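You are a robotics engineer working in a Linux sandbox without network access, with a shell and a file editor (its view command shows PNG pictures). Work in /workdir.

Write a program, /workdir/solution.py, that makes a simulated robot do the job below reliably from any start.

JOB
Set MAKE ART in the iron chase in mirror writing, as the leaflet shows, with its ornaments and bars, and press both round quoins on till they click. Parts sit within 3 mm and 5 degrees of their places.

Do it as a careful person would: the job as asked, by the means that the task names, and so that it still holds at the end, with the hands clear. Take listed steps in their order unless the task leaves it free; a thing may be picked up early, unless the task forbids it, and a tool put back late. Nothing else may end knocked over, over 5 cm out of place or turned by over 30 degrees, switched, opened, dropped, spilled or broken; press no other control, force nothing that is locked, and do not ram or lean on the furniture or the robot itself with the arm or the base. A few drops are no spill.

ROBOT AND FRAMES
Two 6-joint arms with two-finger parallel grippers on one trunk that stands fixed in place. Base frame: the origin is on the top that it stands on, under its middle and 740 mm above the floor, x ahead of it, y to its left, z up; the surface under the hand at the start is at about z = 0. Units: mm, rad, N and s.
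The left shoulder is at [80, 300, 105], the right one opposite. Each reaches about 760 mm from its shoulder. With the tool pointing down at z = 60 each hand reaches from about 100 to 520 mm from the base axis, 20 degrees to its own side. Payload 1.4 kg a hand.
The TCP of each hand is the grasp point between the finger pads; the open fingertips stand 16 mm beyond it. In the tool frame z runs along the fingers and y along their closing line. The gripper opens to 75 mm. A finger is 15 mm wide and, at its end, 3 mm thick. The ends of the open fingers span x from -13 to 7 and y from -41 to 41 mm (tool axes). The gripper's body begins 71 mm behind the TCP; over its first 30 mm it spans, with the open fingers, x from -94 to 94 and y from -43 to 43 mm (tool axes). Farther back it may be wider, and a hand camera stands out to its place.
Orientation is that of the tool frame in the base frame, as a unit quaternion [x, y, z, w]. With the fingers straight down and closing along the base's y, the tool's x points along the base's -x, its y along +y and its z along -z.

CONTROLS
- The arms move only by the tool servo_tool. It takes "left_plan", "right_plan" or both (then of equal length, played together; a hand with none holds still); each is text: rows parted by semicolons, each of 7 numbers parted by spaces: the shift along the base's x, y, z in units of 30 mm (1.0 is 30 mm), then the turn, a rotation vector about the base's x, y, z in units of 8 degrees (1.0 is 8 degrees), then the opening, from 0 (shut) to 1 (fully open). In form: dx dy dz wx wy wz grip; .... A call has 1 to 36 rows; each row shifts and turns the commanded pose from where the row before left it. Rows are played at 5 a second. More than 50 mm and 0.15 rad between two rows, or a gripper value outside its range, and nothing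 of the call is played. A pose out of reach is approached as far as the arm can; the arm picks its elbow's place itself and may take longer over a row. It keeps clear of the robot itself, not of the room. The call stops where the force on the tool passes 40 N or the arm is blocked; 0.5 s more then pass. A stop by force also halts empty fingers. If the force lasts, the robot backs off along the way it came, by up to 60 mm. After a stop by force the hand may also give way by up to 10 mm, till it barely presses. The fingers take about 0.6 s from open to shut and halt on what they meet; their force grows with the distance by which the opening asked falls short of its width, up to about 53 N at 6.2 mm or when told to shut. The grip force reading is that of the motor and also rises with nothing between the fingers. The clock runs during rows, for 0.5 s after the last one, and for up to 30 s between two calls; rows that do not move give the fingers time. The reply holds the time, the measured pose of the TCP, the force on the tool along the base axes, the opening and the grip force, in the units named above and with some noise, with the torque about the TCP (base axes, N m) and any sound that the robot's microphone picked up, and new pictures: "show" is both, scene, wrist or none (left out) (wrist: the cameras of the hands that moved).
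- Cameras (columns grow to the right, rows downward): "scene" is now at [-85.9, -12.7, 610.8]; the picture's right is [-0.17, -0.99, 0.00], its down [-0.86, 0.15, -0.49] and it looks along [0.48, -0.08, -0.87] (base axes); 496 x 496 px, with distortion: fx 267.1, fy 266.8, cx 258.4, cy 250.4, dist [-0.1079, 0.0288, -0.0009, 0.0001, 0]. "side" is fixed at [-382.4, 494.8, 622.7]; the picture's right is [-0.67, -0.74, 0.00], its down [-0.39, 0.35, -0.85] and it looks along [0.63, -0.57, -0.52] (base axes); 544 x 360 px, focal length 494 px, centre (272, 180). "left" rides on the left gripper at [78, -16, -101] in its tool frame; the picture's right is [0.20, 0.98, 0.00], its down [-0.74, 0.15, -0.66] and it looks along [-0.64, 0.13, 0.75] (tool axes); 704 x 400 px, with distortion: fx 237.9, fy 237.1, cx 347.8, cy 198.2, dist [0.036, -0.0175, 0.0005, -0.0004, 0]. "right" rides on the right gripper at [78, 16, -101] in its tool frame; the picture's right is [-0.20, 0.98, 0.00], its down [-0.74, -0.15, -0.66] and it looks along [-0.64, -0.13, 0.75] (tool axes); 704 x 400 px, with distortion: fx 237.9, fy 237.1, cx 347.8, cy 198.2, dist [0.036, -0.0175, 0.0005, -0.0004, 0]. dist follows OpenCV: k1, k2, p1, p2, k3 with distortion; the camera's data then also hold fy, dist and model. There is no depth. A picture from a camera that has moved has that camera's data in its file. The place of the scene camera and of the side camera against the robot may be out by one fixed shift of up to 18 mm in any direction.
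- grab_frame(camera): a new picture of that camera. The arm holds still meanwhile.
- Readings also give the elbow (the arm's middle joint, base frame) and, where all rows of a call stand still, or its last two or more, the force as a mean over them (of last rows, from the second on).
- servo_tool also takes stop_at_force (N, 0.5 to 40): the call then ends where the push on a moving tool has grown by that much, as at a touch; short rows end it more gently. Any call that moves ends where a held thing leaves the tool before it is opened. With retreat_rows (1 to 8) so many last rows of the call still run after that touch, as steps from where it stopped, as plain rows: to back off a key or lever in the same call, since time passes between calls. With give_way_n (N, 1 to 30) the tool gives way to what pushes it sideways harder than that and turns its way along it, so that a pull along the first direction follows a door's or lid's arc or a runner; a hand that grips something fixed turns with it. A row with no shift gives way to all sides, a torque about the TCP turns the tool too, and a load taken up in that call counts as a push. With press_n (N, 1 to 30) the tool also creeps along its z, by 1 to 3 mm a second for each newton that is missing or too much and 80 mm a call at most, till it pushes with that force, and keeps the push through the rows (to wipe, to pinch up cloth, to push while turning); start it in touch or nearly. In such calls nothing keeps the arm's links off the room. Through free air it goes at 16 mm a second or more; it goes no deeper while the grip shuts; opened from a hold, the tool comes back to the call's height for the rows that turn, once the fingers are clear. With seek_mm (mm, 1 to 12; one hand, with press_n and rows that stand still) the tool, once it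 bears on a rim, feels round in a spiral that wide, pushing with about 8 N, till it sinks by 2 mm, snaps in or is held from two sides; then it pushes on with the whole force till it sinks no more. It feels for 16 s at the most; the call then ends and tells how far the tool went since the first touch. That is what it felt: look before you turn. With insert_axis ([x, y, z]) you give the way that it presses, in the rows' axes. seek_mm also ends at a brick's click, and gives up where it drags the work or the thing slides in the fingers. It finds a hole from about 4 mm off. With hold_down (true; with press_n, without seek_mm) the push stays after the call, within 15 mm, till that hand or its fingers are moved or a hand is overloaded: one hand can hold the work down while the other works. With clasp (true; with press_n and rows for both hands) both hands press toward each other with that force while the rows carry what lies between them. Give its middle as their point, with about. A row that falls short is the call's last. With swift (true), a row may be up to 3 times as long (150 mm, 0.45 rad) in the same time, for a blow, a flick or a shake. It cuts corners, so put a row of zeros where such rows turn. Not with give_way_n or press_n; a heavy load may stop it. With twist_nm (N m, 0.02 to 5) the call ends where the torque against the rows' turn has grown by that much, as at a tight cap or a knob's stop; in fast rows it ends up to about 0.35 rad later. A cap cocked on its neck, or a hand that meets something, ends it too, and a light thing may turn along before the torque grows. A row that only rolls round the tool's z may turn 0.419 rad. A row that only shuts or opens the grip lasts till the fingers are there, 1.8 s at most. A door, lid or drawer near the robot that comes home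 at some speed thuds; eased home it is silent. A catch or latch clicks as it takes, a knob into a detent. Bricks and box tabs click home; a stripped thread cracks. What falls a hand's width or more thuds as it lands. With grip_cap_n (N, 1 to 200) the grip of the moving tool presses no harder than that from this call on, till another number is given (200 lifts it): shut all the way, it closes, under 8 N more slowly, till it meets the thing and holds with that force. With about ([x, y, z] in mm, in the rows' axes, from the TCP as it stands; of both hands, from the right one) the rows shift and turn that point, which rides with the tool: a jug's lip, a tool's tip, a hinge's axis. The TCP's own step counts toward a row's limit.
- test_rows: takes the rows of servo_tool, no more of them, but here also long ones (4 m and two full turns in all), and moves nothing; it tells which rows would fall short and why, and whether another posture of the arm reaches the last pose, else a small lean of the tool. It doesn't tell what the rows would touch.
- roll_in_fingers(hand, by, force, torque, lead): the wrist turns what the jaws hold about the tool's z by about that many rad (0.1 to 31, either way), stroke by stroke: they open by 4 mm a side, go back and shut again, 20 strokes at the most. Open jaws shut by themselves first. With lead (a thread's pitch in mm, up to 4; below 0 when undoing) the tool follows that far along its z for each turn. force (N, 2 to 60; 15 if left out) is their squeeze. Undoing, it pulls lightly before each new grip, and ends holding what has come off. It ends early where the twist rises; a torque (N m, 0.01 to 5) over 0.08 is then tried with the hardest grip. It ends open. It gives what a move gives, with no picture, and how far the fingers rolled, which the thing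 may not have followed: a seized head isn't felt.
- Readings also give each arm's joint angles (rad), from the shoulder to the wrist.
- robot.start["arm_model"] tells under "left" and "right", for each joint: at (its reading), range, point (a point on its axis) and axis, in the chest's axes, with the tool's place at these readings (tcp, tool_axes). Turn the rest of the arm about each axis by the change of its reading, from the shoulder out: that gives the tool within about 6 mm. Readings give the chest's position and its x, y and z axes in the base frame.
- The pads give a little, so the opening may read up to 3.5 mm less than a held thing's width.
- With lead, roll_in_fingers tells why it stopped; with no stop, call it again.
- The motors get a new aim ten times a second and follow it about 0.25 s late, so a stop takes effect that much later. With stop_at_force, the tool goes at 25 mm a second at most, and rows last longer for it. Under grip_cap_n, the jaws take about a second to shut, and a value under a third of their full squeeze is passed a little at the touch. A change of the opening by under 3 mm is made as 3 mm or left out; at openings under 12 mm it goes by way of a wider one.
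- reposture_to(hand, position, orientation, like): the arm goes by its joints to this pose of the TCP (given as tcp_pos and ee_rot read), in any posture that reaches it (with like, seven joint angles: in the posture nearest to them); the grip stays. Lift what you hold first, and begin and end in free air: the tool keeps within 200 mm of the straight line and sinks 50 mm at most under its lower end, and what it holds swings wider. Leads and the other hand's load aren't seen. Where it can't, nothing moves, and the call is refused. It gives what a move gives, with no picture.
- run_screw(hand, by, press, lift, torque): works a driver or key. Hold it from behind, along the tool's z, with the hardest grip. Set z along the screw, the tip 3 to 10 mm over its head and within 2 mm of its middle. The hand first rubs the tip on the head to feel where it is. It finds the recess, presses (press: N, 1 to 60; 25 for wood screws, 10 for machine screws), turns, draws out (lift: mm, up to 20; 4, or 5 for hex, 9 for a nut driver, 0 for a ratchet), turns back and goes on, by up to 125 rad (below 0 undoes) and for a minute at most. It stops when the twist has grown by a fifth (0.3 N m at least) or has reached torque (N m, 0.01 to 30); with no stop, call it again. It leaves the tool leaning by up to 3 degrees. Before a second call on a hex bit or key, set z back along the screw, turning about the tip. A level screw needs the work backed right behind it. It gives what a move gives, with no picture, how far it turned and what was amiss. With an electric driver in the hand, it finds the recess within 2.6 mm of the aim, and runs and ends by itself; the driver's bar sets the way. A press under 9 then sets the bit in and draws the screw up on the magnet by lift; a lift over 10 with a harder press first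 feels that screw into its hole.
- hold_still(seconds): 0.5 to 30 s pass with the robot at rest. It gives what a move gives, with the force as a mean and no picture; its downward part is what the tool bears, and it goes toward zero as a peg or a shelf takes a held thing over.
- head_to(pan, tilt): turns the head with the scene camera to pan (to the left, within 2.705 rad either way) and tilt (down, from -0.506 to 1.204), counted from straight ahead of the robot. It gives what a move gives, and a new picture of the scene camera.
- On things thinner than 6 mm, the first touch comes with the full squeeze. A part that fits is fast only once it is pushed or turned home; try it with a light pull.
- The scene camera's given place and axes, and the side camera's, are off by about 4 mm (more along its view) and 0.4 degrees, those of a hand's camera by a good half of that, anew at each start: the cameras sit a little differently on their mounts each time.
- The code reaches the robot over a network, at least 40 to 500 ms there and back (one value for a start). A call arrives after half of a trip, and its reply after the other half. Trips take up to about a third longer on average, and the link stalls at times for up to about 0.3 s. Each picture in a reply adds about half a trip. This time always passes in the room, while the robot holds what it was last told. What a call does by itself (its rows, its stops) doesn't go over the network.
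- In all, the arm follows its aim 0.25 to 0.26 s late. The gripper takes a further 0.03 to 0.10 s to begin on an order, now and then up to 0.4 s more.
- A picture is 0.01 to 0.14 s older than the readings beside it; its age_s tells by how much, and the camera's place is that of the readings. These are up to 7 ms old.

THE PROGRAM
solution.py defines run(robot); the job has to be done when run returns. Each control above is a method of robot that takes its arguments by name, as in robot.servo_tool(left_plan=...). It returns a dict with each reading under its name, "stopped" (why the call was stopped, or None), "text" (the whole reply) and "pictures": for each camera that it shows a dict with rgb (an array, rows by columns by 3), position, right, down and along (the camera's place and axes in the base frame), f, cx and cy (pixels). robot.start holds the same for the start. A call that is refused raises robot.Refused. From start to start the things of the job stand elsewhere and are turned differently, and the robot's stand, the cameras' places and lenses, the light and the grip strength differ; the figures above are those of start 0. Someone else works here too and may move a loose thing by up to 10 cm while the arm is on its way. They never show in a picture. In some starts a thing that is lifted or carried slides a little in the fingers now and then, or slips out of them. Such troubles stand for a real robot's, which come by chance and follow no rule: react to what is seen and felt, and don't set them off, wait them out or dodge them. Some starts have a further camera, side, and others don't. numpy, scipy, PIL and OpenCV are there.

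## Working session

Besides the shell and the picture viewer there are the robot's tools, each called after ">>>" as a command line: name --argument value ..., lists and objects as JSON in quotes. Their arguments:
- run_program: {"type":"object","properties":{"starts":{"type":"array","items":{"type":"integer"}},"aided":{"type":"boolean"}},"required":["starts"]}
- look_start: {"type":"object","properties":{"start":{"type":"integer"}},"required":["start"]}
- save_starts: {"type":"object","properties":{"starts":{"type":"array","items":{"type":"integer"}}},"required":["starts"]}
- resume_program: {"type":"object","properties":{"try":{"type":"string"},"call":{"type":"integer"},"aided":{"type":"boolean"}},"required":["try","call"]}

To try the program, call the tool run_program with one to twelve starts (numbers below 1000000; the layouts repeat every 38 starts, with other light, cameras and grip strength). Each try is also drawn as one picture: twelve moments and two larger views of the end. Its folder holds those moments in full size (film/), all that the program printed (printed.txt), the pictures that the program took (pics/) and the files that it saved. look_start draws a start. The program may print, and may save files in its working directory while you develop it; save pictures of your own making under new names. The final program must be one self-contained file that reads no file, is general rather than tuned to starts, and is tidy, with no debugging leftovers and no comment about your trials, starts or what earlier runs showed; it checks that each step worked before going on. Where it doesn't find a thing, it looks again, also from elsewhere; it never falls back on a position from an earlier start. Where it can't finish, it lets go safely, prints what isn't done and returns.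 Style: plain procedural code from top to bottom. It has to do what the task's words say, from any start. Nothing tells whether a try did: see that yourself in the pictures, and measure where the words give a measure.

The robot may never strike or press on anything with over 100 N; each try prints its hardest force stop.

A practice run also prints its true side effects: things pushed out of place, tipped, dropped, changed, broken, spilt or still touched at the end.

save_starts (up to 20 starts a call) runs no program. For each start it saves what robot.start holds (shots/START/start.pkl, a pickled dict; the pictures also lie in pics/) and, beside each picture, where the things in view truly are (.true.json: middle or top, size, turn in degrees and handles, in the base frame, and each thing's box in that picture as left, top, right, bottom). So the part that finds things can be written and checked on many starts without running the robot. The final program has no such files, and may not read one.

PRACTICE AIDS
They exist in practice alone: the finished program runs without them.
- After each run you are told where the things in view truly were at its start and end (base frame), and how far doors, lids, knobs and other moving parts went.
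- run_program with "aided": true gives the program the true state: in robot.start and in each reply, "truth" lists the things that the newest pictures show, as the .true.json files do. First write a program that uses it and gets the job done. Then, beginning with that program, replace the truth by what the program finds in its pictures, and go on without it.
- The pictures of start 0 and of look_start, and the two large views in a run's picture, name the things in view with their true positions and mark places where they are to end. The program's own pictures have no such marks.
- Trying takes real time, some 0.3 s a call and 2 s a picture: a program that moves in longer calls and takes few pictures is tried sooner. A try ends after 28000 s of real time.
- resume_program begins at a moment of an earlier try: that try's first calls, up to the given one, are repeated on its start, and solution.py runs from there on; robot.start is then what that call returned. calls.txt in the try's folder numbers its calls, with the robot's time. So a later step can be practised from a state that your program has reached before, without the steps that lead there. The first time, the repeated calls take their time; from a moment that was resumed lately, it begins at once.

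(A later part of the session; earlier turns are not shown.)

```bash
cd /workdir && cat src/10_* src/20_* src/30_*
```

```text
"""Sets the printing form MAKE ART in the iron chase and locks it with the two quoins.

Units are mm, rad and N. Poses are 4 x 4 matrices. The frame of the chase and of each part has its
origin in the middle of its underside, x along the lines of type and y up the letters.
"""
import re
from itertools import product
from types import SimpleNamespace as Record

import cv2
import numpy as np
from scipy.ndimage import gaussian_filter1d, maximum_filter1d
from scipy.spatial.transform import Rotation

# ---------------------------------------------------------------- the form, as the leaflet shows it

OUTER, INNER, WALL_TOP, FLOOR = (102.5, 83.8), (88.5, 69.8), 13., 5.
PINS, PIN_TOP = ((-75.5, 14.2), (20.5, -56.8)), 15.
BLOCK_TOP, GLYPH_TOP, QUOIN_FOOT, BORE = 21., 23.2, 11.1, 4.
SIZE = {'M': (40, 42, BLOCK_TOP), 'A': (34, 42, BLOCK_TOP), 'K': (33, 42, BLOCK_TOP), 'E': (28, 42, BLOCK_TOP),
        'R': (32, 42, BLOCK_TOP), 'T': (30, 42, BLOCK_TOP), 'diamond': (20, 42, BLOCK_TOP),
        'tree': (20, 42, BLOCK_TOP), 'long bar': (136, 14, 14), 'side bar': (110, 14, 14), 'quoin': (26, 26, 19)}
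HALF_TURN_ALIKE = ('diamond', 'long bar', 'side bar')
LENGTHWISE = {'long bar': 0, 'side bar': 1}   # the chase's axis along which a bar lies
GLYPHS = {
    'M': [[(-18, 18.6), (-18, -18.4), (-11.1, -18.4), (-10.7, 6.7), (-3.4, -12.8), (3.4, -12.8), (10.7, 6.7),
           (11.1, -18.4), (18, -18.4), (18, 18.6), (7.3, 18.6), (0, -2.5), (-7.3, 18.6)]],
    'A': [[(-3.8, 18.5), (-14.9, -18.3), (-7.3, -18.3), (-5.1, -11), (5.1, -11), (7.3, -18.3), (14.9, -18.3),
           (3.8, 18.5)], [(0, 5.4), (3, -4.4), (-3, -4.4)]],
    'K': [[(14.3, 18.4), (7.3, 18.4), (7.2, .8), (-5.4, 18.4), (-13.6, 18.4), (-3.5, 3.7), (-14.2, -18.3),
           (-6, -18.3), (1.8, -2.9), (7.3, -4.2), (7.3, -18.3), (14.3, -18.3)]],
    'E': [[(11.9, 18.3), (-11.9, 18.3), (-11.9, 11.5), (4.9, 11.5), (4.9, 3.2), (-8.2, 3.2), (-8.2, -3.2),
           (4.9, -3.2), (4.9, -11.5), (-11.9, -11.5), (-11.9, -18.3), (11.9, -18.3)]],
    'R': [[(13.8, 18.5), (-1.7, 18.5), (-7.9, 16.9), (-12, 12.8), (-13.7, 7.6), (-12.1, 1.9), (-6.3, -3.3),
           (-14, -18.5), (-5.8, -18.5), (1.7, -3.7), (6.7, -3.8), (6.7, -18.5), (13.8, -18.5)],
          [(-6.2, 10), (-2.2, 12), (6.7, 11.9), (6.7, 2.8), (-3.3, 2.9), (-6.3, 5.8)]],
    'T': [[(-12.9, 18.4), (-12.9, 11.2), (-3.6, 11.2), (-3.6, -18.5), (3.6, -18.5), (3.6, 11.2), (12.9, 11.2),
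           (12.9, 18.4)]],
    'diamond': [[(0, 15), (-8, 0), (0, -15), (8, 0)]],
    'tree': [[(0, 18.8), (-5.6, 2), (-2.6, 1.4), (-7.8, -11.4), (-2, -11.7), (-1.9, -19), (1.9, -19), (2, -11.7),
              (7.8, -11.4), (2.6, 1.4), (5.6, 2)]]}
# Kind, x, y and turn of each place in the chase, in the leaflet's order.
PLACES = (('M', 68.5, 48.8, 0), ('A', 31.5, 48.8, 0), ('K', -2, 48.8, 0), ('E', -32.5, 48.8, 0),
          ('long bar', 20.5, 20.8, 0),
          ('diamond', 78.5, -7.2, 0), ('A', 51.5, -7.2, 0), ('R', 18.5, -7.2, 0), ('T', -12.5, -7.2, 0),
          ('tree', -37.5, -7.2, 0),
          ('long bar', 20.5, -35.2, 0), ('side bar', -54.5, 14.8, np.pi / 2),
          ('quoin', *PINS[0], 0), ('quoin', *PINS[1], 0))

# ---------------------------------------------------------------- the robot

HANDS = ('left', 'right')
BASE = {'left': np.array([60., 300., 105.]), 'right': np.array([60., -300., 105.])}
JOINT_AT = np.array([[0, 0, 0], [20, 0, 0], [20, 0, 264], [265, 0, 324], [265, 0, 250], [265, 0, 250]], float)
JOINT_AXIS = np.array([[0, 0, 1], [0, 1, 0], [0, 1, 0], [0, 1, 0], [1, 0, 0], [0, 0, 1]], float)
JOINT_LOW = np.array([-2.55, -1.50, -1.17, -3.05, -1.48, -2.05])
JOINT_HIGH = np.array([2.55, 2.0, 1.45, -0.04, 1.48, 2.05])
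# How far a joint's command has to lead it, backward and forward, and how much more for each mm of reach.
FRICTION = np.array([[-.0045, -.002, -.009, -.008, -.006, -.0065], [.0045, .006, .008, .005, .006, .0065]])
PER_REACH = np.array([[0, -3.6e-5, 0, 0, 0, 0], [0, 1.1e-5, 1.4e-5, 0, 0, 0]])
BACKLASH = np.array([.003, .0015, 0, 0, 0, 0])         # how far a link trails its motor
STIFFNESS = np.array([80, 80, 80, 10, 10, 10]) * 1e3   # N mm for each rad that a joint is held off its command
SHOULDER, WRIST = [1], [3, 4, 5]
TIP = np.array([0., 0., 18.])
DOWN = np.diag([-1., 1., -1.])
# Outline of a finger as its camera sees it: tool x, distance from its gripping face, tool z.
FINGER = np.array([[-47.2, 2.1, -33], [-10.7, -.1, 8], [-1.8, .2, 16], [5.2, 1.4, 16], [6.3, 2.5, 16],
                   [6.5, 7.5, -12.5], [6.7, 21.4, -46]])
MOUNT = {'left': ((-.599, -.4884, 1.3038), (78, -16, -101)), 'right': ((-.5152, -.6325, 1.6896), (78, 16, -101))}


class GiveUp(Exception):
    """The job can't be carried on."""


class Setback(Exception):
    """A step didn't work; it can be tried anew after a fresh look."""


# ---------------------------------------------------------------- geometry

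def rot(vector):
    return cv2.Rodrigues(np.asarray(vector, float))[0]


def turn_of(R):
    return Rotation.from_matrix(R).as_rotvec()


def frame(R=np.eye(3), p=(0, 0, 0)):
    T = np.eye(4)
    T[:3, :3], T[:3, 3] = R, p
    return T


def shift(x, y, z):
    return frame(p=(x, y, z))


def flat(x, y, yaw, z=0.):
    return frame(rot([0, 0, yaw]), (x, y, z))


def inv(T):
    return frame(T[:3, :3].T, -T[:3, :3].T @ T[:3, 3])


def apply(T, points):
    return np.asarray(points, float) @ T[:3, :3].T + T[:3, 3]


def nudged(T, twist):
    return T @ frame(rot(twist[3:]), twist[:3])


def twist_between(A, B):
    D = inv(A) @ B
    return np.r_[D[:3, 3], turn_of(D[:3, :3])]


def yaw_of(T):
    return np.arctan2(T[1, 0] - T[0, 1], T[0, 0] + T[1, 1])


def levelled(T, z=0.):
    return flat(T[0, 3], T[1, 3], yaw_of(T), z)


def wrap(angle, period=2 * np.pi):
    return (angle + period / 2) % period - period / 2


def tool(p, yaw, lean=0., side=0.):
    """A tool pose with the fingers down; lean swings them away from the camera, side along their closing line."""
    return frame(rot([0, 0, yaw]) @ rot([0, -lean, 0]) @ rot([side, 0, 0]) @ DOWN, p)


def chain(hand, q):
    """The tool pose at joint angles q, with a point on each joint's axis and that axis."""
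    G, points, axes = frame(p=BASE[hand]), [], []
    for at, axis, angle in zip(JOINT_AT, JOINT_AXIS, q):
        points.append(apply(G, at))
        axes.append(G[:3, :3] @ axis)
        R = rot(axis * angle)
        G = G @ frame(R, at - R @ at)
    return G @ frame(DOWN, (221, 0, 83.7)), np.array(points), np.array(axes)


def fk(hand, q):
    return chain(hand, q)[0]


def ik(hand, T):
    """Joint angles for one tool pose or a stack of them."""
    wrist = T[..., :3, :3] @ np.array([-44, 0, -166.3]) + T[..., :3, 3] - BASE[hand]
    yaw = np.arctan2(wrist[..., 1], wrist[..., 0])
    R, c, s = T[..., :3, :3] @ DOWN, np.cos(yaw)[..., None], np.sin(yaw)[..., None]
    ahead, across = c * R[..., 0, :] + s * R[..., 1, :], c * R[..., 1, :] - s * R[..., 0, :]
    side = -np.arcsin(np.clip(across[..., 2], -1, 1))
    pitch = np.arctan2(ahead[..., 2], R[..., 2, 2])
    roll = np.arctan2(across[..., 0], across[..., 1])
    r = np.hypot(wrist[..., 0], wrist[..., 1]) - 20 + 74 * np.sin(pitch)
    z = wrist[..., 2] + 74 * np.cos(pitch)
    upper, fore = 264., np.hypot(245, 60)
    bend = np.arccos(np.clip((r * r + z * z - upper ** 2 - fore ** 2) / (2 * upper * fore), -1, 1))
    shoulder = np.arctan2(r, z) - np.arctan2(fore * np.sin(bend), upper + fore * np.cos(bend))
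    elbow = bend - np.arctan2(245, 60)
    return np.stack([yaw, shoulder, elbow, pitch - shoulder - elbow, side, roll], -1)


def joint_room(q):
    return np.minimum(q - JOINT_LOW, JOINT_HIGH - q).min(-1)


def box(pose, low, high):
    return inv(pose), np.array(low, float), np.array(high, float)


def part_box(kind, pose):
    x, y, z = SIZE[kind]
    return box(pose, (-x / 2, -y / 2, 0), (x / 2, y / 2, z))


def chase_boxes(pose):
    (ox, oy), (ix, iy) = OUTER, INNER
    return [box(pose, (-ox, iy, 0), (ox, oy, WALL_TOP)), box(pose, (-ox, -oy, 0), (ox, -iy, WALL_TOP)),
            box(pose, (ix, -oy, 0), (ox, oy, WALL_TOP)), box(pose, (-ox, -oy, 0), (-ix, oy, WALL_TOP)),
            box(pose, (-ox, -oy, 0), (ox, oy, FLOOR))]


def hidden(eye, points, boxes):
    """Which points have one of the boxes between them and the eye."""
    out = np.zeros(len(points), bool)
    for into, low, high in boxes:
        start = apply(into, eye)
        way = apply(into, points) - start
        way[np.abs(way) < 1e-9] = 1e-9
        a, b = (low + .15 - start) / way, (high - .15 - start) / way
        enter, leave = np.minimum(a, b).max(1), np.maximum(a, b).min(1)
        out |= (enter < leave) & (enter < .999) & (leave > 0)
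    return out


# ---------------------------------------------------------------- fitting a thing's edges to a picture

def view_of(picture):
    U, _, Vt = np.linalg.svd(np.array([picture['right'], picture['down'], picture['along']]).T)
    K = np.array([[picture['f'], 0, picture['cx']], [0, picture.get('fy', picture['f']), picture['cy']], [0, 0, 1]])
    rgb = picture['rgb'].astype(np.float32)
    return Record(pose=frame(U @ Vt, picture['position']), K=K, rgb=rgb, free=np.ones(rgb.shape[:2], np.uint8),
                  dist=np.array(picture.get('dist', np.zeros(5)), float))


def pixels(view, points):
    """Pixel places of points given in the camera's frame."""
    depth = np.maximum(points[..., 2], 1e-3)
    x, y = points[..., 0] / depth, points[..., 1] / depth
    k1, k2, p1, p2, k3 = view.dist
    r = np.minimum(x * x + y * y, 3.6)
    u, v = x * k + 2 * p1 * x * y + p2 * (r + 2 * x * x), y * k + 2 * p2 * x * y + p1 * (r + 2 * y * y)
    return np.clip(np.stack([view.K[0, 0] * u + view.K[0, 2], view.K[1, 1] * v + view.K[1, 2]], -1), -9999, 9999)


def sample(image, uv, how=cv2.INTER_LINEAR):
    uv = uv.astype(np.float32)
    return cv2.remap(image, uv[..., 0], uv[..., 1], how, borderValue=0)


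def line(a, b, step, trim=1.5):
    """Rows of point and direction along an edge."""
    a, b = np.array(a, float), np.array(b, float)
    length = np.linalg.norm(b - a)
    count = max(1, int(round((length - 2 * trim) / step)))
    places = trim + (length - 2 * trim) * (np.arange(count) + .5) / count
    return np.c_[a + places[:, None] * (b - a) / length, np.tile((b - a) / length, (count, 1))]


def corners(x, y, z):
    return [(x, y, z), (-x, y, z), (-x, -y, z), (x, -y, z)]


def outline(points, step):
    return np.vstack([line(a, b, step) for a, b in zip(points, points[1:] + points[:1])
                      if np.linalg.norm(np.subtract(a, b)) > 3.5])


def circle(x, y, z, radius, count):
    a = np.arange(count) * 2 * np.pi / count
    return np.c_[x + radius * np.cos(a), y + radius * np.sin(a), 0 * a + z, -np.sin(a), np.cos(a), 0 * a]


def glyph_mask(kind):
    """The glyph on a grid of 0.2 mm that spans 60 mm."""
    return cv2.fillPoly(np.zeros((301, 301), np.uint8),
                        [np.rint((np.array(p) + 30) * 5).astype(np.int32) for p in GLYPHS[kind]], 1)


SOFT_GLYPHS = {kind: cv2.GaussianBlur(glyph_mask(kind).astype(np.float32), (0, 0), 5) for kind in GLYPHS}


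def edges_of(kind, eye, plain=False):
    """The edges of a thing that an eye sees, both in the thing's frame. plain leaves a block's glyph out."""
    if kind == 'chase':
        edges = np.vstack([outline(corners(*OUTER, WALL_TOP), 3), outline(corners(*OUTER, 0), 12),
                           outline(corners(*INNER, WALL_TOP), 3)])
        return edges[~hidden(eye, edges[:, :3], chase_boxes(np.eye(4)))]
    x, y, z = np.array(SIZE[kind]) * (.5, .5, 1)
    if kind == 'quoin':
        toward, spread = np.arctan2(eye[1], eye[0]), np.arccos(min(1., x / np.hypot(*eye[:2])))
        top, foot = circle(0, 0, z, x - .3, 48), circle(0, 0, 0, QUOIN_FOOT, 32)
        flanks = [line((x * np.cos(a), x * np.sin(a), 8), (x * np.cos(a), x * np.sin(a), z), 1.5)
                  for a in (toward - spread, toward + spread)]
        top = top if eye[2] > z else top[top[:, :2] @ eye[:2] > x * x]
        if eye[2] < 0:
            return np.vstack([top, foot, circle(0, 0, 0, BORE, 12)] + flanks)
        return np.vstack([top, foot[foot[:, :2] @ eye[:2] > QUOIN_FOOT * (x + .35 * eye[2])]] + flanks)
    step, x, y, z = (2, x, y, z) if kind in GLYPHS else (2.5, x - .25, y - .25, z - .25)
    top, foot = corners(x, y, z), corners(x, y, 0)
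    edges = np.vstack([outline(top, step), outline(foot, step)] + [line(a, b, step) for a, b in zip(top, foot)])
    edges = edges[~hidden(eye, edges[:, :3], [box(np.eye(4), (-x, -y, 0), (x, y, z))])]
    if plain or kind not in GLYPHS:
        return edges
    glyph = np.vstack([outline([(*p, GLYPH_TOP) for p in shape], step) for shape in GLYPHS[kind]])
    glyph[(eye[0] - glyph[:, 0]) * glyph[:, 4] > (eye[1] - glyph[:, 1]) * glyph[:, 3], 2] = z
    outward = np.r_[np.full(len(edges), -1.2), np.full(len(glyph), 1.2)][:, None]
    edges, mask = np.vstack([edges, glyph]), glyph_mask(kind)
    beside = edges[:, :2] + outward * np.c_[edges[:, 4], -edges[:, 3]]
    covered = np.zeros(len(edges), bool)
    for height in np.linspace(z, GLYPH_TOP, 3):
        on_ray = beside + (eye[:2] - beside) * np.maximum(height - edges[:, 2:3], 0) / (eye[2] - edges[:, 2:3])
        cell = np.clip(np.rint((on_ray + 30) * 5).astype(int), 0, 300)
        covered |= (mask[cell[:, 1], cell[:, 0]] > 0) & (edges[:, 2] > z - .1)
    return edges[~covered]


def finger_edges(opening):
    edges = []
    for side in (-1, 1):
        p = FINGER * (1, side, 1) + (0, side * opening / 2, 0)
        edges += [line(p[0], p[1], 1, 2), line(p[1], p[2], 1, .8), line(p[3], p[4], 1, .8),
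                  line(p[4], p[5], 1.5, 2), line(p[5], p[6], 1.5, 2)]
    return np.vstack(edges)


def mask_gripper(view, mount, opening):
    """Marks the gripper's own pixels as not free."""
    hulls = [np.array([(x, y, z) for x, z in ((11, -58), (-60, -58), (11, -150), (-60, -150)) for y in (-45, 45)])]
    for side in (-1, 1):
        tip = np.vstack([FINGER[1:6], [(6.5, 0, -12.5), (-29, 0, -12.5), (-29, 5, -12.5)]])
        root = np.array([(6.5, 0, -12.5), (6.5, 7.5, -12.5), (-29, 0, -12.5), (8, 26, -52), (8, 26, -75),
                         (8, 0, -75), (-70, 0, -58), (-60, 26, -75)])
        hulls += [p * (1, side, 1) + (0, side * opening / 2, 0) for p in (tip, root)]
    for hull in hulls:
        uv = np.rint(pixels(view, apply(inv(mount), hull))).astype(np.int32)
        cv2.fillConvexPoly(view.free, cv2.convexHull(uv), 0)
    view.free = cv2.erode(view.free, np.ones((5, 5), np.uint8))


def probe_edges(view, pose, edges, reach):
    """For each edge point: how a twist of the pose moves it across its edge, and the contrast along that way."""
    points = edges[:, :3]
    uv = pixels(view, apply(pose, points))
    tangent = pixels(view, apply(pose, points + edges[:, 3:])) - uv
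    tangent /= np.linalg.norm(tangent, axis=1, keepdims=True) + 1e-9
    normal = tangent[:, ::-1] * (1, -1)
    steps = np.diag([1e-2] * 3 + [1e-4] * 3)
    slopes = np.stack([((pixels(view, apply(nudged(pose, s), points)) - uv) * normal).sum(1) / s.sum()
                       for s in steps], 1)
    across = np.arange(-reach - 3, reach + 3.01, .5)
    grid = uv[:, None] + across[None, :, None] * normal[:, None]
    colours = np.mean([sample(view.rgb, grid + s * tangent[:, None], cv2.INTER_CUBIC)
                       for s in (-1.5, -.5, .5, 1.5)], 0)
    inside = ((grid > 4) & (grid < np.array(view.free.shape[::-1]) - 5)).all(2)
    free = (sample(view.free, grid, cv2.INTER_NEAREST) > 0) & inside & (apply(pose, points)[:, 2:] > 20)
    change = 2 * np.linalg.norm(gaussian_filter1d(colours, 1.6, axis=1, order=1), axis=2)
    contrast = free * change / (np.linalg.norm(gaussian_filter1d(colours, 3, axis=1), axis=2) + 40)
    return slopes, across[6:-6], contrast[:, 6:-6], free[:, 6:-6]


def fit_edges(view, guess, doubt, visible):
    """Fits a pose in the camera's frame. doubt is the covariance of the guess; visible(pose) gives the edges."""
    scales = np.linalg.cholesky(doubt + 1e-12 * np.eye(6))
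    u, random = np.zeros(6), np.random.default_rng(0)
    failed = Record(pose=guess, twist=np.zeros(6), doubt=doubt, share=0., count=0, expected=0)
    for spread in (1, .4, .15):
        pose = nudged(guess, scales @ u)
        edges = visible(pose)
        if len(edges) < 8:
            return failed
        slopes, _, _, free = probe_edges(view, pose, edges, 4)
        if free.any(1).sum() < 8:
            return failed
        reach = 3 * spread * np.percentile(np.linalg.norm(slopes @ scales, axis=1)[free.any(1)], 80)
        if reach < 2:
            break
        reach = int(np.clip(reach, 4, 70))
        slopes, across, contrast, free = probe_edges(view, pose, edges, reach)
        used = free.any(1)
        A, contrast, free = slopes[used] @ scales, contrast[used], free[used]
        peaks = np.clip((contrast * (contrast >= maximum_filter1d(contrast, 5, axis=1)) - .008) / .04, 0, 1)
        mean, cov = np.zeros(6), np.eye(6) * spread ** 2
        for _ in range(9):
            tries = np.vstack([mean, random.multivariate_normal(mean, cov, 2000)])
            blur = max(2., .4 * np.sqrt(np.median(((A @ cov) * A).sum(1))))
            reward = np.where(free, np.minimum(gaussian_filter1d(peaks, blur, axis=1) * blur * 2.507, 1), .3)
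            cell = np.clip(np.rint((tries @ A.T + reach) * 2).astype(int), 0, len(across) - 1)
            score = reward[np.arange(len(A)), cell].sum(1) - .5 * ((tries + u) ** 2).sum(1)
            best = tries[np.argsort(-score)[:50]]
            mean, cov = best[:16].mean(0), 1.3 * np.cov(best.T) + 1e-8 * np.eye(6)
        u = u + mean
    for reach, noise in ((4, 1.5), (3, 1.), (2, .6), (2, .4)):
        pose = nudged(guess, scales @ u)
        edges = visible(pose)
        if len(edges) < 8:
            return failed
        slopes, across, contrast, free = probe_edges(view, pose, edges, reach)
        A, middle = slopes @ scales, contrast[:, 1:-1]
        is_peak = (middle > contrast[:, :-2]) & (middle >= contrast[:, 2:]) & free[:, :-2] & free[:, 2:]
        merit = is_peak * np.minimum(middle, .08) * np.exp(-(across[1:-1] / reach) ** 2)
        k, i = merit.argmax(1) + 1, np.arange(len(A))
        before, peak, after = contrast[i, k - 1], contrast[i, k], contrast[i, k + 1]
        found = across[k] + np.clip(.25 * (before - after) / np.minimum(before - 2 * peak + after, -1e-9), -1, 1)
        trust, step = np.clip((peak - .008) / .04, 0, 1) * (merit.max(1) > 0), np.zeros(6)
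        for _ in range(5):
            weight = trust / (1 + ((found - A @ step) / noise) ** 2) ** 2
            information = (A.T * weight) @ A + np.eye(6)
            step = np.linalg.solve(information, (A.T * weight) @ found - u)
        u = u + step
    count = int(((np.abs(found - A @ step) < 1) & (trust > .1)).sum())
    expected = free[:, len(across) // 2].sum()
    return Record(pose=nudged(guess, scales @ u), twist=scales @ u, count=count, expected=expected,
                  doubt=scales @ np.linalg.inv(information) @ scales.T, share=count / max(1, expected))


def overhang(view, kind, pose, covers):
    """How far along its length a bar lies from that pose, going by where the colour of its top ends."""
    half, top, eye = SIZE[kind][0] / 2, SIZE[kind][2], apply(inv(pose), view.pose[:3, 3])
    along, shifts = np.arange(-half - 35, half + 36), np.arange(-30, 31)
    points = np.c_[along, 0 * along, 0 * along + top]
    uv = pixels(view, apply(inv(view.pose) @ pose, points))[None]
    shown = (sample(view.free, uv, cv2.INTER_NEAREST)[0] > 0) & ~hidden(eye, points, covers)
    logs, middle = np.log(sample(view.rgb, uv)[0] + 10), shown & (np.abs(along) < .7 * half)
    if middle.sum() < 10:
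        return 0
    own = np.median(logs[middle & (logs.sum(1) >= np.percentile(logs[middle].sum(1), 70))], 0)
    alike = np.linalg.norm(np.diff(logs - own), axis=1) < .2
    shown &= logs.max(1) > own.max() - .6
    enter = along - shifts[:, None]
    leave = enter + (along - eye[0]) * top / (eye[2] - top)
    past = (np.minimum(enter, leave) > half) | (np.maximum(enter, leave) < -half)
    wrong = (shown & np.where(alike, past, np.abs(enter) < half)).sum(1) + .1 * np.abs(shifts)
    return shifts[wrong.argmin()] if wrong[shifts == 0] - wrong.min() > 2.5 else 0


def fit_thing(view, kind, guess, doubt, covers=(), held=False, plain=False):
    """Fits a thing's pose in the base frame; covers are boxes in the frame of the guess that may hide it."""
    to_camera = inv(view.pose) @ guess

    def visible(pose):
        edges = edges_of(kind, inv(pose)[:3, 3], plain)
        if kind == 'chase':
            return edges[~hidden(inv(pose)[:3, 3], edges[:, :3], covers)]
        return edges[~hidden(inv(to_camera)[:3, 3], apply(inv(to_camera) @ pose, edges[:, :3]), covers)]

    fit = fit_edges(view, to_camera, doubt, visible)
    if kind in LENGTHWISE and not held:
        moved = [(into @ inv(to_camera) @ fit.pose, low, high) for into, low, high in covers]
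        along = overhang(view, kind, view.pose @ fit.pose, moved)
        if along: trace('say', None, 'OVERHANG', kind, along, fit.share)  #D
        if along:
            other = fit_edges(view, to_camera @ shift(fit.twist[0] + along, 0, 0), doubt, visible)
            fit = other if other.share > fit.share else fit
    fit.pose = view.pose @ fit.pose
    return fit


def spread_of(*sigmas):
    return np.diag(np.square(sigmas))
```

```bash
cd /workdir && cat src/40_* src/50_*
```

```text
# ---------------------------------------------------------------- room for the hand

def finger_points(opening):
    """Points all over both fingers, in the tool's frame."""
    points = []
    for height in (0, 2, 4, 7, 10, 13, 16, 19, 23, 28, 36, 46, 52, 59, 70):
        thick = np.interp(height, (0, 28.5, 62, 70), (3, 7.5, 21.4, 26))
        back = np.interp(height, (0, 8, 36, 46, 59, 70), (-2, -11, -37, -52, -80, -92))
        for x in np.linspace(back, 6.5, int(min((6.5 - back) / 4, 6)) + 2):
            points += [(x, side * (opening / 2 + depth), 16 - height) for side in (-1, 1) for depth in (0, thick)]
    return np.array(points)


def hand_balls(hand, opening):
    """The hand and wrist as rows of centre and radius, in the tool's frame."""
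    fingers = finger_points(opening)
    body = [(x, y, -87, 20) for x in (-74, -52, -30, -8) for y in (-44, -22, 0, 22, 44)]
    body += [(-44, 0, z, 42) for z in (-130, -165, -200, -240)]
    body += [(*MOUNT[hand][1], 18), (50, MOUNT[hand][1][1], -110, 14), (20, MOUNT[hand][1][1], -115, 14)]
    return np.vstack([np.c_[fingers, np.zeros(len(fingers))], body])


def part_balls(kind, pose):
    """Points on a part's lower and upper rim, as balls without radius."""
    x, y, z = np.array(SIZE[kind]) * (.5, .5, 1)
    rims = [circle(0, 0, h, x, 16) if kind == 'quoin' else outline(corners(x, y, h), 4) for h in (0, z)]
    points = np.vstack([rim[:, :3] for rim in rims] + ([] if kind == 'quoin' else [corners(x, y, 0)]))
    return np.c_[apply(pose, points), np.zeros(len(points))]


def middle_of(kind, pose):
    return apply(pose, (0, 0, SIZE[kind][2] / 2))


def toppled(part):
    return part.pose[2, 2] < .7


def grounded(kind, R, point=(0, 0, 0)):
    """The pose of a part that is turned by R and touches the level of a point, with its middle over that point."""
    rims = part_balls(kind, np.eye(4))[:, :3] * (1, 1, GLYPH_TOP / BLOCK_TOP if kind in GLYPHS else 1)
    return frame(R, point - middle_of(kind, frame(R)) * (1, 1, 0) - (0, 0, (rims @ R[2]).min()))


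def at_rest(kind, pose, level=0.):
    """The pose in which a part comes to lie on a level, on the side that is lowest now."""
    if pose[2, 2] > .7:
        return levelled(pose, level)
    up = pose[2, :3]
    side = up * (1, 1, 0) if kind == 'quoin' and abs(up[2]) < .7 else up * (np.abs(up) == np.abs(up).max())
    R = pose[:3, :3] @ rot(np.cross(side / np.linalg.norm(side), up))
    return grounded(kind, R, np.r_[middle_of(kind, pose)[:2], level])


def lie_of(part):
    """The pose of a part as it lies, without its place and its turn about the upright."""
    R = at_rest(part.kind, part.pose)[:3, :3]
    x, y, _ = R[:, 2 if abs(R[2, 2]) < .7 else 0]
    return grounded(part.kind, rot([0, 0, -np.arctan2(y, x)]) @ R)


def distances(points, boxes):
    """How far each point is from the nearest box; inside one it is below zero."""
    least = np.full(points.shape[:-1], np.inf)
    for into, low, high in boxes:
        local = apply(into, points)
        beyond = np.maximum(low - local, local - high)
        least = np.minimum(least, np.linalg.norm(np.maximum(beyond, 0), axis=-1) + np.minimum(beyond.max(-1), 0))
    return least


def clearance(poses, balls, boxes):
    """The least distance between the boxes and the balls, carried to each of the poses."""
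    return (distances(np.array([apply(T, balls[:, :3]) for T in poses]), boxes) - balls[:, 3]).min()


def lowest(pose, balls):
    return (apply(pose, balls[:, :3])[:, 2] - balls[:, 3]).min()


def robot_boxes():
    """The mast of the head and the feet of the arms."""
    boxes = [box(flat(0, 0, yaw), (-52, -52, -50), (52, 22, 60)) for yaw in np.arange(8) * np.pi / 4]
    boxes.append(box(frame(rot([0, -.28, 0]), (0, 0, 40)), (-32, -32, 0), (32, 32, 600)))
    for hand in HANDS:
        foot = shift(*BASE[hand][:2], 0)
        boxes += [box(foot, (-52, -52, -50), (52, 52, 150)), box(foot, (-42, -105, -50), (42, 105, 22))]
    return boxes


def drawn_back(boxes, part):
    """The boxes, each made so much narrower that it is clear of a part which seems to reach into it."""
    rim = part_balls(part.kind, part.pose)[:, :3] * (1, 1, 0)
    backs = [max(0., 5 - distances(rim, [one]).min()) * np.array([1, 1, 0]) for one in boxes]
    return [(into, low + back, high - back) for (into, low, high), back in zip(boxes, backs)]


def pose_of(job, part):
    return part.pose if part.seat is None else job.chase @ part.seat


def obstacles(job, arm=None, near=None, without=None):
    """Boxes for all that the arm's hand must not meet; with near, parts far from that point are left out."""
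    boxes = drawn_back(robot_boxes(), without) if without is not None and without.seat is None else robot_boxes()
    boxes += job.furniture + chase_boxes(job.chase)[:4]
    boxes += [box(flat(*BASE[other.hand][:2], other.rest), (-170, -65, 125), (265, 65, 480))
              for other in job.arms.values() if arm is not None and other is not arm]
    boxes += [box(job.chase, (x - 3, y - 3, 0), (x + 3, y + 3, PIN_TOP)) for x, y in PINS]
    for part in job.parts:
        if part is without or part.held:
            continue
        pose = pose_of(job, part)
        if near is None or np.linalg.norm(pose[:2, 3] - near[:2]) < 220:
            into, low, high = part_box(part.kind, pose)
            boxes.append((into, low, high + (0, 0, 1.5 if part.kind in GLYPHS else 0)))
    return boxes


def foot_room(hand, poses):
    """About how much nearer to the foot of an arm the robot would let this hand come, at each of the poses."""
    balls = np.array([(-20, 22, -54, 108), (-20, -22, -54, 108), (*MOUNT[hand][1], 76), (-2, 0, 6, 75)])
    points = np.einsum('pij,nj->pni', poses[:, :3, :3], balls[:, :3]) + poses[:, None, :3, 3]
    points -= np.where(points[..., 1:2] > 0, BASE['left'], BASE['right'])
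    points[..., 2] = np.maximum(points[..., 2] - 19, 0)
    return (np.linalg.norm(points, axis=2) - balls[:, 3]).min(1)


def reachable(job, arm, poses, margin=.04):
    poses = np.array(poses)
    return (joint_room(ik(arm.hand, poses) - job.belief[arm.slots]) > margin) & (foot_room(arm.hand, poses) > -20)


def raised(pose, by):
    return shift(0, 0, by) @ pose


# ---------------------------------------------------------------- moving an arm

def read_joints(hand, reply):
    return ik(hand, frame(Rotation.from_quat(reply[hand + '_ee_rot']).as_matrix(), reply[hand + '_tcp_pos']))


def new_arm(hand, reply):
    """q is the joints' reading, aim their command, and play what the links lag behind the reading. troubles are
    postures in which a step went wrong, and levels are points of the table as this arm has measured them."""
    q, first = read_joints(hand, reply), 6 * HANDS.index(hand)
    return Record(hand=hand, slots=slice(first, first + 6), q=q, aim=q.copy(), play=np.zeros(6),
                  mount=frame(rot(MOUNT[hand][0]), MOUNT[hand][1]), opening=reply[hand + '_opening'],
                  asked=75., load=None, troubles=[], levels=[], parked=False, rest=.6 * np.sign(BASE[hand][1]))


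def true_joints(job, arm):
    return arm.q + job.belief[arm.slots] + arm.play


def tool_pose(job, arm):
    return fk(arm.hand, true_joints(job, arm))


def lose(job, part, pose, why='lost sight of the %s'):
    """Forgets a part that may not be where it was thought to be, and notes where to look for it."""
    job.parts = [other for other in job.parts if other is not part]
    job.lost_at = pose[:3, 3] * (1, 1, 0)
    job.lost_kinds.add(part.kind)
    for arm in job.arms.values():
        if arm.load is part:
            arm.load = None
    raise Setback(why % part.kind)


def rows_for(hand, a, b):
    step = twist_between(fk(hand, a), fk(hand, b))
    return int(max(np.linalg.norm(step[:3]) / 38, np.linalg.norm(step[3:]) / .125)) + 1


def rows_through(arm, commands):
    """The plan that takes the arm's command through these joint angles, one row for each."""
    poses = [fk(arm.hand, q) for q in [arm.aim, *commands]]
    rows = [np.r_[(b[:3, 3] - a[:3, 3]) / 30, np.degrees(turn_of(b[:3, :3] @ a[:3, :3].T)) / 8, arm.asked / 75]
            for a, b in zip(poses, poses[1:])]
    return {arm.hand + '_plan': '; '.join(' '.join('%.5f' % value for value in row) for row in rows)}


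def playable(job, arm, commands):
    """How many of these joint commands the robot would play before the arm came too near to its own body."""
    places = np.array([fk(arm.hand, q)[:3, 3] for q in commands])
    if np.abs(np.subtract(commands, arm.aim)).max() == 0 or distances(places, robot_boxes()).min() > 170:
        return len(commands)
    short = re.search(r'fall short: row (\d+)', job.robot.test_rows(**rows_through(arm, commands))['text'])
    return int(short[1]) - 1 if short else len(commands)


def send(job, arm, commands, still=2, **options):
    """Plays one row for each of the joint commands, then rows that stand still, and takes the readings."""
    stops = [arm.aim] + [np.clip(q, JOINT_LOW, JOINT_HIGH) for q in commands]
    commands = [q for a, b in zip(stops, stops[1:]) for q in np.linspace(a, b, rows_for(arm.hand, a, b) + 1)[1:]]
    commands += [stops[-1]] * still
    while commands:
        batch, commands = commands[:36], commands[36:]
        count = playable(job, arm, batch)
        barred, batch = count < len(batch), batch[:count] or [arm.aim]
        reply = job.robot.servo_tool(**rows_through(arm, batch), **options)
        q = read_joints(arm.hand, reply)
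        arm.play = np.clip(arm.play - q + arm.q, -BACKLASH, BACKLASH)
        arm.q, arm.opening, arm.parked = q, reply[arm.hand + '_opening'], False
        arm.aim = q if reply['stopped'] else batch[-1]
        trace('send', job, arm, reply)  #D
        if barred: trace('say', job, 'BARRED', count)  #D
        job.clicked |= re.search('heard:.*(snap|click)', reply['text']) is not None
        reply['stopped'] = reply['stopped'] or barred or 'out of reach' in reply['text']
        if reply['stopped']:
            break
    if arm.load is not None and arm.asked == 0:
        if reply['stopped'] and still > 1:
            send(job, arm, [], still=1)
        if arm.opening < arm.load.width - 7:
            lose(job, arm.load, tool_pose(job, arm), 'the %s slipped out of the fingers')
    return reply


def friction(arm, q):
    return FRICTION + PER_REACH * np.linalg.norm(fk(arm.hand, q)[:2, 3] - BASE[arm.hand][:2])


def follow(job, arm, path, ease_off=True):
    """Takes the arm through true joint angles, with commands that make up for friction and backlash.
    ease_off first takes back what the command lies beyond something that the hand has met."""
    here, play, lead, commands = true_joints(job, arm), arm.play, arm.aim - arm.q, []
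    if ease_off:
        lead = np.clip(lead, *1.5 * friction(arm, here))
    for q in path:
        step, (back, forth) = q - here, friction(arm, q)
        moving = np.abs(step) > (.0008, .001, .0015, .0015, .002, .003)
        needed = np.where(step > 0, np.maximum(forth, lead - step / 2), np.minimum(back, lead - step / 2))
        lead, play = np.where(moving, needed, lead), np.where(moving, -np.sign(step) * BACKLASH, play)
        if not commands:
            commands.append(here - job.belief[arm.slots] - play + lead)
        here = np.where(moving, q, here)
        commands.append(here - job.belief[arm.slots] - play + lead)
    return send(job, arm, commands)


def runs_free(arm):
    """Notes that the hand touches nothing, so that the command can't lie much beyond the friction."""
    lead, band = arm.aim - arm.q, friction(arm, arm.q)
    arm.aim = arm.q + np.clip(.8 * lead + .2 * np.clip(lead, *band), *2.5 * band)


def slacken(job, arm):
    """Puts the command of each joint in the middle of its friction, where the joint holds best."""
    send(job, arm, [arm.q + friction(arm, arm.q).mean(0)])


def straight(hand, start, goal, step):
    """Joint angles along the straight line between two poses of the tool, so many mm apart."""
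    way, turn = goal[:3, 3] - start[:3, 3], turn_of(goal[:3, :3] @ start[:3, :3].T)
    count = int(max(np.linalg.norm(way) / step, np.linalg.norm(turn) / .06)) + 1
    return list(ik(hand, np.array([frame(rot(turn * share) @ start[:3, :3], start[:3, 3] + way * share)
                                   for share in np.linspace(0, 1, count + 1)[1:]])))


def glide(job, arm, goal, step=8., ease_off=True):
    return follow(job, arm, straight(arm.hand, tool_pose(job, arm), goal, step), ease_off)


def fine_joints(hand, q, goal, slack=0.):
    """Joint angles that give the fingertips their place and turn in goal while base and elbow stay as in q, and
    the shoulder too if that leaves the height within slack. The hand tilts a little, but as friction holds those
    joints fast, the move ends more exactly than one of all joints."""
    for which in (WRIST, WRIST + SHOULDER):
        found = q.copy()
        for _ in range(4):
            pose, origins, axes = chain(hand, found)
            tip = apply(pose, TIP)
            off = np.r_[turn_of(goal[:3, :3] @ pose[:3, :3].T)[2], apply(goal, TIP) - tip]
            slopes = np.c_[axes[:, 2], np.cross(axes, tip - origins)][which, :len(which)]
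            found[which] += np.clip(np.linalg.solve(slopes.T, off[:len(which)]), -.2, .2)
        if abs(off[3]) < slack:
            break
    return found


def above(arm, goal, up):
    """The pose so far over the goal from which a fine move gets there without a tilt."""
    return fk(arm.hand, fine_joints(arm.hand, ik(arm.hand, goal), raised(goal, up)))


def creep(job, arm, goal, which=SHOULDER + WRIST, slack=0., ease_off=True):
    """Makes a fine move, or only the share that some joints have in it."""
    here = true_joints(job, arm)
    there = np.where(np.isin(range(6), which), fine_joints(arm.hand, here, goal, slack), here)
    rows = int(np.linalg.norm((fk(arm.hand, there) - fk(arm.hand, here))[:3, 3]) / 4) + 1
    return follow(job, arm, np.linspace(here, there, rows + 1)[1:], ease_off)


def miss(job, arm, goal):
    """How far the fingertips are from a pose, sideways and upward. A turn counts as it shows 50 mm away."""
    pose = tool_pose(job, arm)
    off, turn = apply(pose, TIP) - apply(goal, TIP), turn_of(pose[:3, :3] @ goal[:3, :3].T)
    return max(np.linalg.norm(off[:2]), 50 * abs(turn[2])), off[2]


def settle(job, arm, goal, within, slack=2.5):
    """Moves the tool to a pose and corrects it by the readings. Tells whether it got there or met something."""
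    for attempt in range(6):
        aside, over = miss(job, arm, goal)
        fine = fine_joints(arm.hand, true_joints(job, arm), goal, slack)
        near = np.linalg.norm(twist_between(goal, fk(arm.hand, fine))[3:]) < .03 + .008 * attempt
        trace('settle', job, arm, attempt, aside, over, near)  #D
        if near and aside < within + .3 * attempt and abs(over) < slack + .2 * attempt:
            return True
        if attempt == 5 or attempt > 0 and over > slack + (6.5 if attempt == 1 else 2.5):
            trace('say', job, 'BLOCKED' if attempt < 5 else 'UNSETTLED', aside, over)  #D
            return aside < within + 3 and abs(over) < slack + 2.5
        if near:
            reply = creep(job, arm, goal, slack=slack, ease_off=attempt == 0)
        else:
            reply = glide(job, arm, goal, ease_off=attempt == 0)
        if reply['stopped']:
            return False


def lead_for(hand, q, point, force):
    """How far the commands must lie beyond the joints for a point of the tool to push with a force."""
    pose, origins, axes = chain(hand, q)
    return np.cross(axes, apply(pose, point) - origins) @ force / STIFFNESS


def bear(job, arm, point, force):
    """Pushes with a point of the tool with a force, given along the base's axes, and eases off again."""
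    lead = lead_for(arm.hand, true_joints(job, arm), point, force)
    ramp = list(np.linspace(0, 1, int(np.linalg.norm(force) / 3) + 4)[1:])
    rest = arm.q + np.clip(arm.aim - arm.q, *friction(arm, arm.q))
    if send(job, arm, [rest + share * lead for share in ramp + [1] * 4 + ramp[::-2]] + [arm.q])['stopped']:
        send(job, arm, np.linspace(arm.aim, arm.q, 5)[1:])


def set_opening(job, arm, opening):
    arm.asked = float(np.clip(opening, 0, 75))
    return send(job, arm, [], still=4)


def balls_of(arm):
    balls = hand_balls(arm.hand, max(arm.opening, arm.asked))
    return balls if arm.load is None else np.vstack([balls, part_balls(arm.load.kind, arm.load.in_hand)])


def swing(hand, start, goal, balls):
    """Poses from start to goal, even in the joints and in the height of the hand's lowest point."""
    q0, q1 = ik(hand, start), ik(hand, goal)
    coarse = [fk(hand, q) for q in np.linspace(q0, q1, 7)]
    need = max(max(np.linalg.norm(d[:3]) / 30, np.linalg.norm(d[3:]) / .115)
               for d in map(twist_between, coarse, coarse[1:]))
    count = int(6 * need) + 1
    heights = np.linspace(lowest(start, balls), lowest(goal, balls), count + 1)
    poses = [fk(hand, q) for q in np.linspace(q0, q1, count + 1)]
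    return [raised(T, height - lowest(T, balls)) for T, height in zip(poses, heights)][1:]


def drawn_in(hand, pose, balls, radius, height):
    """The pose pulled toward the arm's foot, with the hand's lowest point at a height."""
    wrist = apply(pose, (-44, 0, -166.3)) - BASE[hand]
    inward = wrist[:2] * min(0, radius / np.linalg.norm(wrist[:2]) - 1)
    return shift(*inward, height - lowest(pose, balls)) @ pose


def folded(arm, yaw, height=35., lean=.2):
    return tool(BASE[arm.hand] + rot([0, 0, yaw]) @ (185, 0, height), yaw, lean)


def find_route(job, arm, goal, beyond=()):
    """Joint angles that take the hand over the things on the table and round the tall ones, or None.
    The robot must allow them, and the joint angles beyond as well."""
    start, balls = tool_pose(job, arm), balls_of(arm)
    berths = [(boxes, min(wanted, clearance([start, goal], balls, boxes) - 1))
              for boxes, wanted in [(obstacles(job, arm), 8), (job.tins, 8)] + [([b], 28) for b in job.furniture]]
    routes = [[]] + [[drawn_in(arm.hand, T, balls, radius, height) for T in ends]
                     for height in (45, 80, 130) for radius in (600, 380, 320, 260, 200)
                     for ends in ([start], [goal], [start, goal])]
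    routes += [[folded(arm, ik(arm.hand, T)[0], *high) for T in (start, goal)] for high in ((120, .5), (260, 1.1))]
    best, found = -.7, None
    for route in routes:
        stops = [start] + route + [goal]
        poses = [T for a, b in zip(stops, stops[1:]) for T in swing(arm.hand, a, b, balls)]
        if not reachable(job, arm, poses, .01).all():
            continue
        spare = min((clearance(poses, balls, boxes) - berth) / max(berth, 8) for boxes, berth in berths)
        if spare > best:
            joints = list(ik(arm.hand, np.array(poses)))
            some = joints[::-1 - len(joints) // 28][::-1]
            count = playable(job, arm, np.array(some + list(beyond)) - job.belief[arm.slots])
            if count == len(some) + len(beyond):
                best, found = spare, joints
            if best >= 0 or len(some) - 1 <= count < len(some) + len(beyond):
                break
    trace('travel', job, arm, best, [round(berth) for _, berth in berths], route)  #D
    return found


def travel(job, arm, goal):
    """Takes the hand to a pose by a clear route. Tells whether it got there."""
    joints = find_route(job, arm, goal)
    if joints is None:
        return False
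    joints = [true_joints(job, arm)] + joints
    eased = [np.mean(joints[:2], 0)] + joints[1:-1] + [np.mean(joints[-2:], 0), joints[-1]]
    arrived = not follow(job, arm, eased)['stopped'] and np.abs(miss(job, arm, goal)).max() < 15
    if arrived:
        runs_free(arm)
    return arrived


def rise(job, arm, height=40.):
    """Lifts the hand straight up till its lowest point is at that height, at first by a fine move."""
    for short in (2, 6):
        here, pose = true_joints(job, arm), tool_pose(job, arm)
        lift = height - lowest(pose, balls_of(arm))
        if lift > short:
            far = lift > 18 and reachable(job, arm, [raised(pose, lift)], .01)[0]
            first = fine_joints(arm.hand, here, raised(pose, 15 if far else lift))
            rest = straight(arm.hand, fk(arm.hand, first), raised(pose, lift), 10) if far else []
            if follow(job, arm, list(np.linspace(here, first, 4)[1:]) + rest)['stopped']:
                outward = rot([0, 0, here[0]]) @ (4 * short, 0, 0)
                glide(job, arm, shift(*outward) @ raised(pose, lift))


def park(job, arm):
    """Folds an arm away to its own side."""
    if arm.parked:
        return
    rise(job, arm)
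    side, balls = np.sign(BASE[arm.hand][1]), balls_of(arm)
    for need in (45, 20):
        for yaw in side * np.array([.6, .9, .3, 1.2, 1.5, 0]):
            goal = folded(arm, yaw)
            if clearance([goal], balls, obstacles(job)) > need and travel(job, arm, goal):
                arm.parked, arm.rest = True, yaw
                return
    raise GiveUp('the %s arm finds no way to its resting place' % arm.hand)


def use(job, hand):
    """The arm to work with, once the other one is out of the way."""
    park(job, job.arms[HANDS[1 - HANDS.index(hand)]])
    job.hand = hand
    return job.arms[hand]
```

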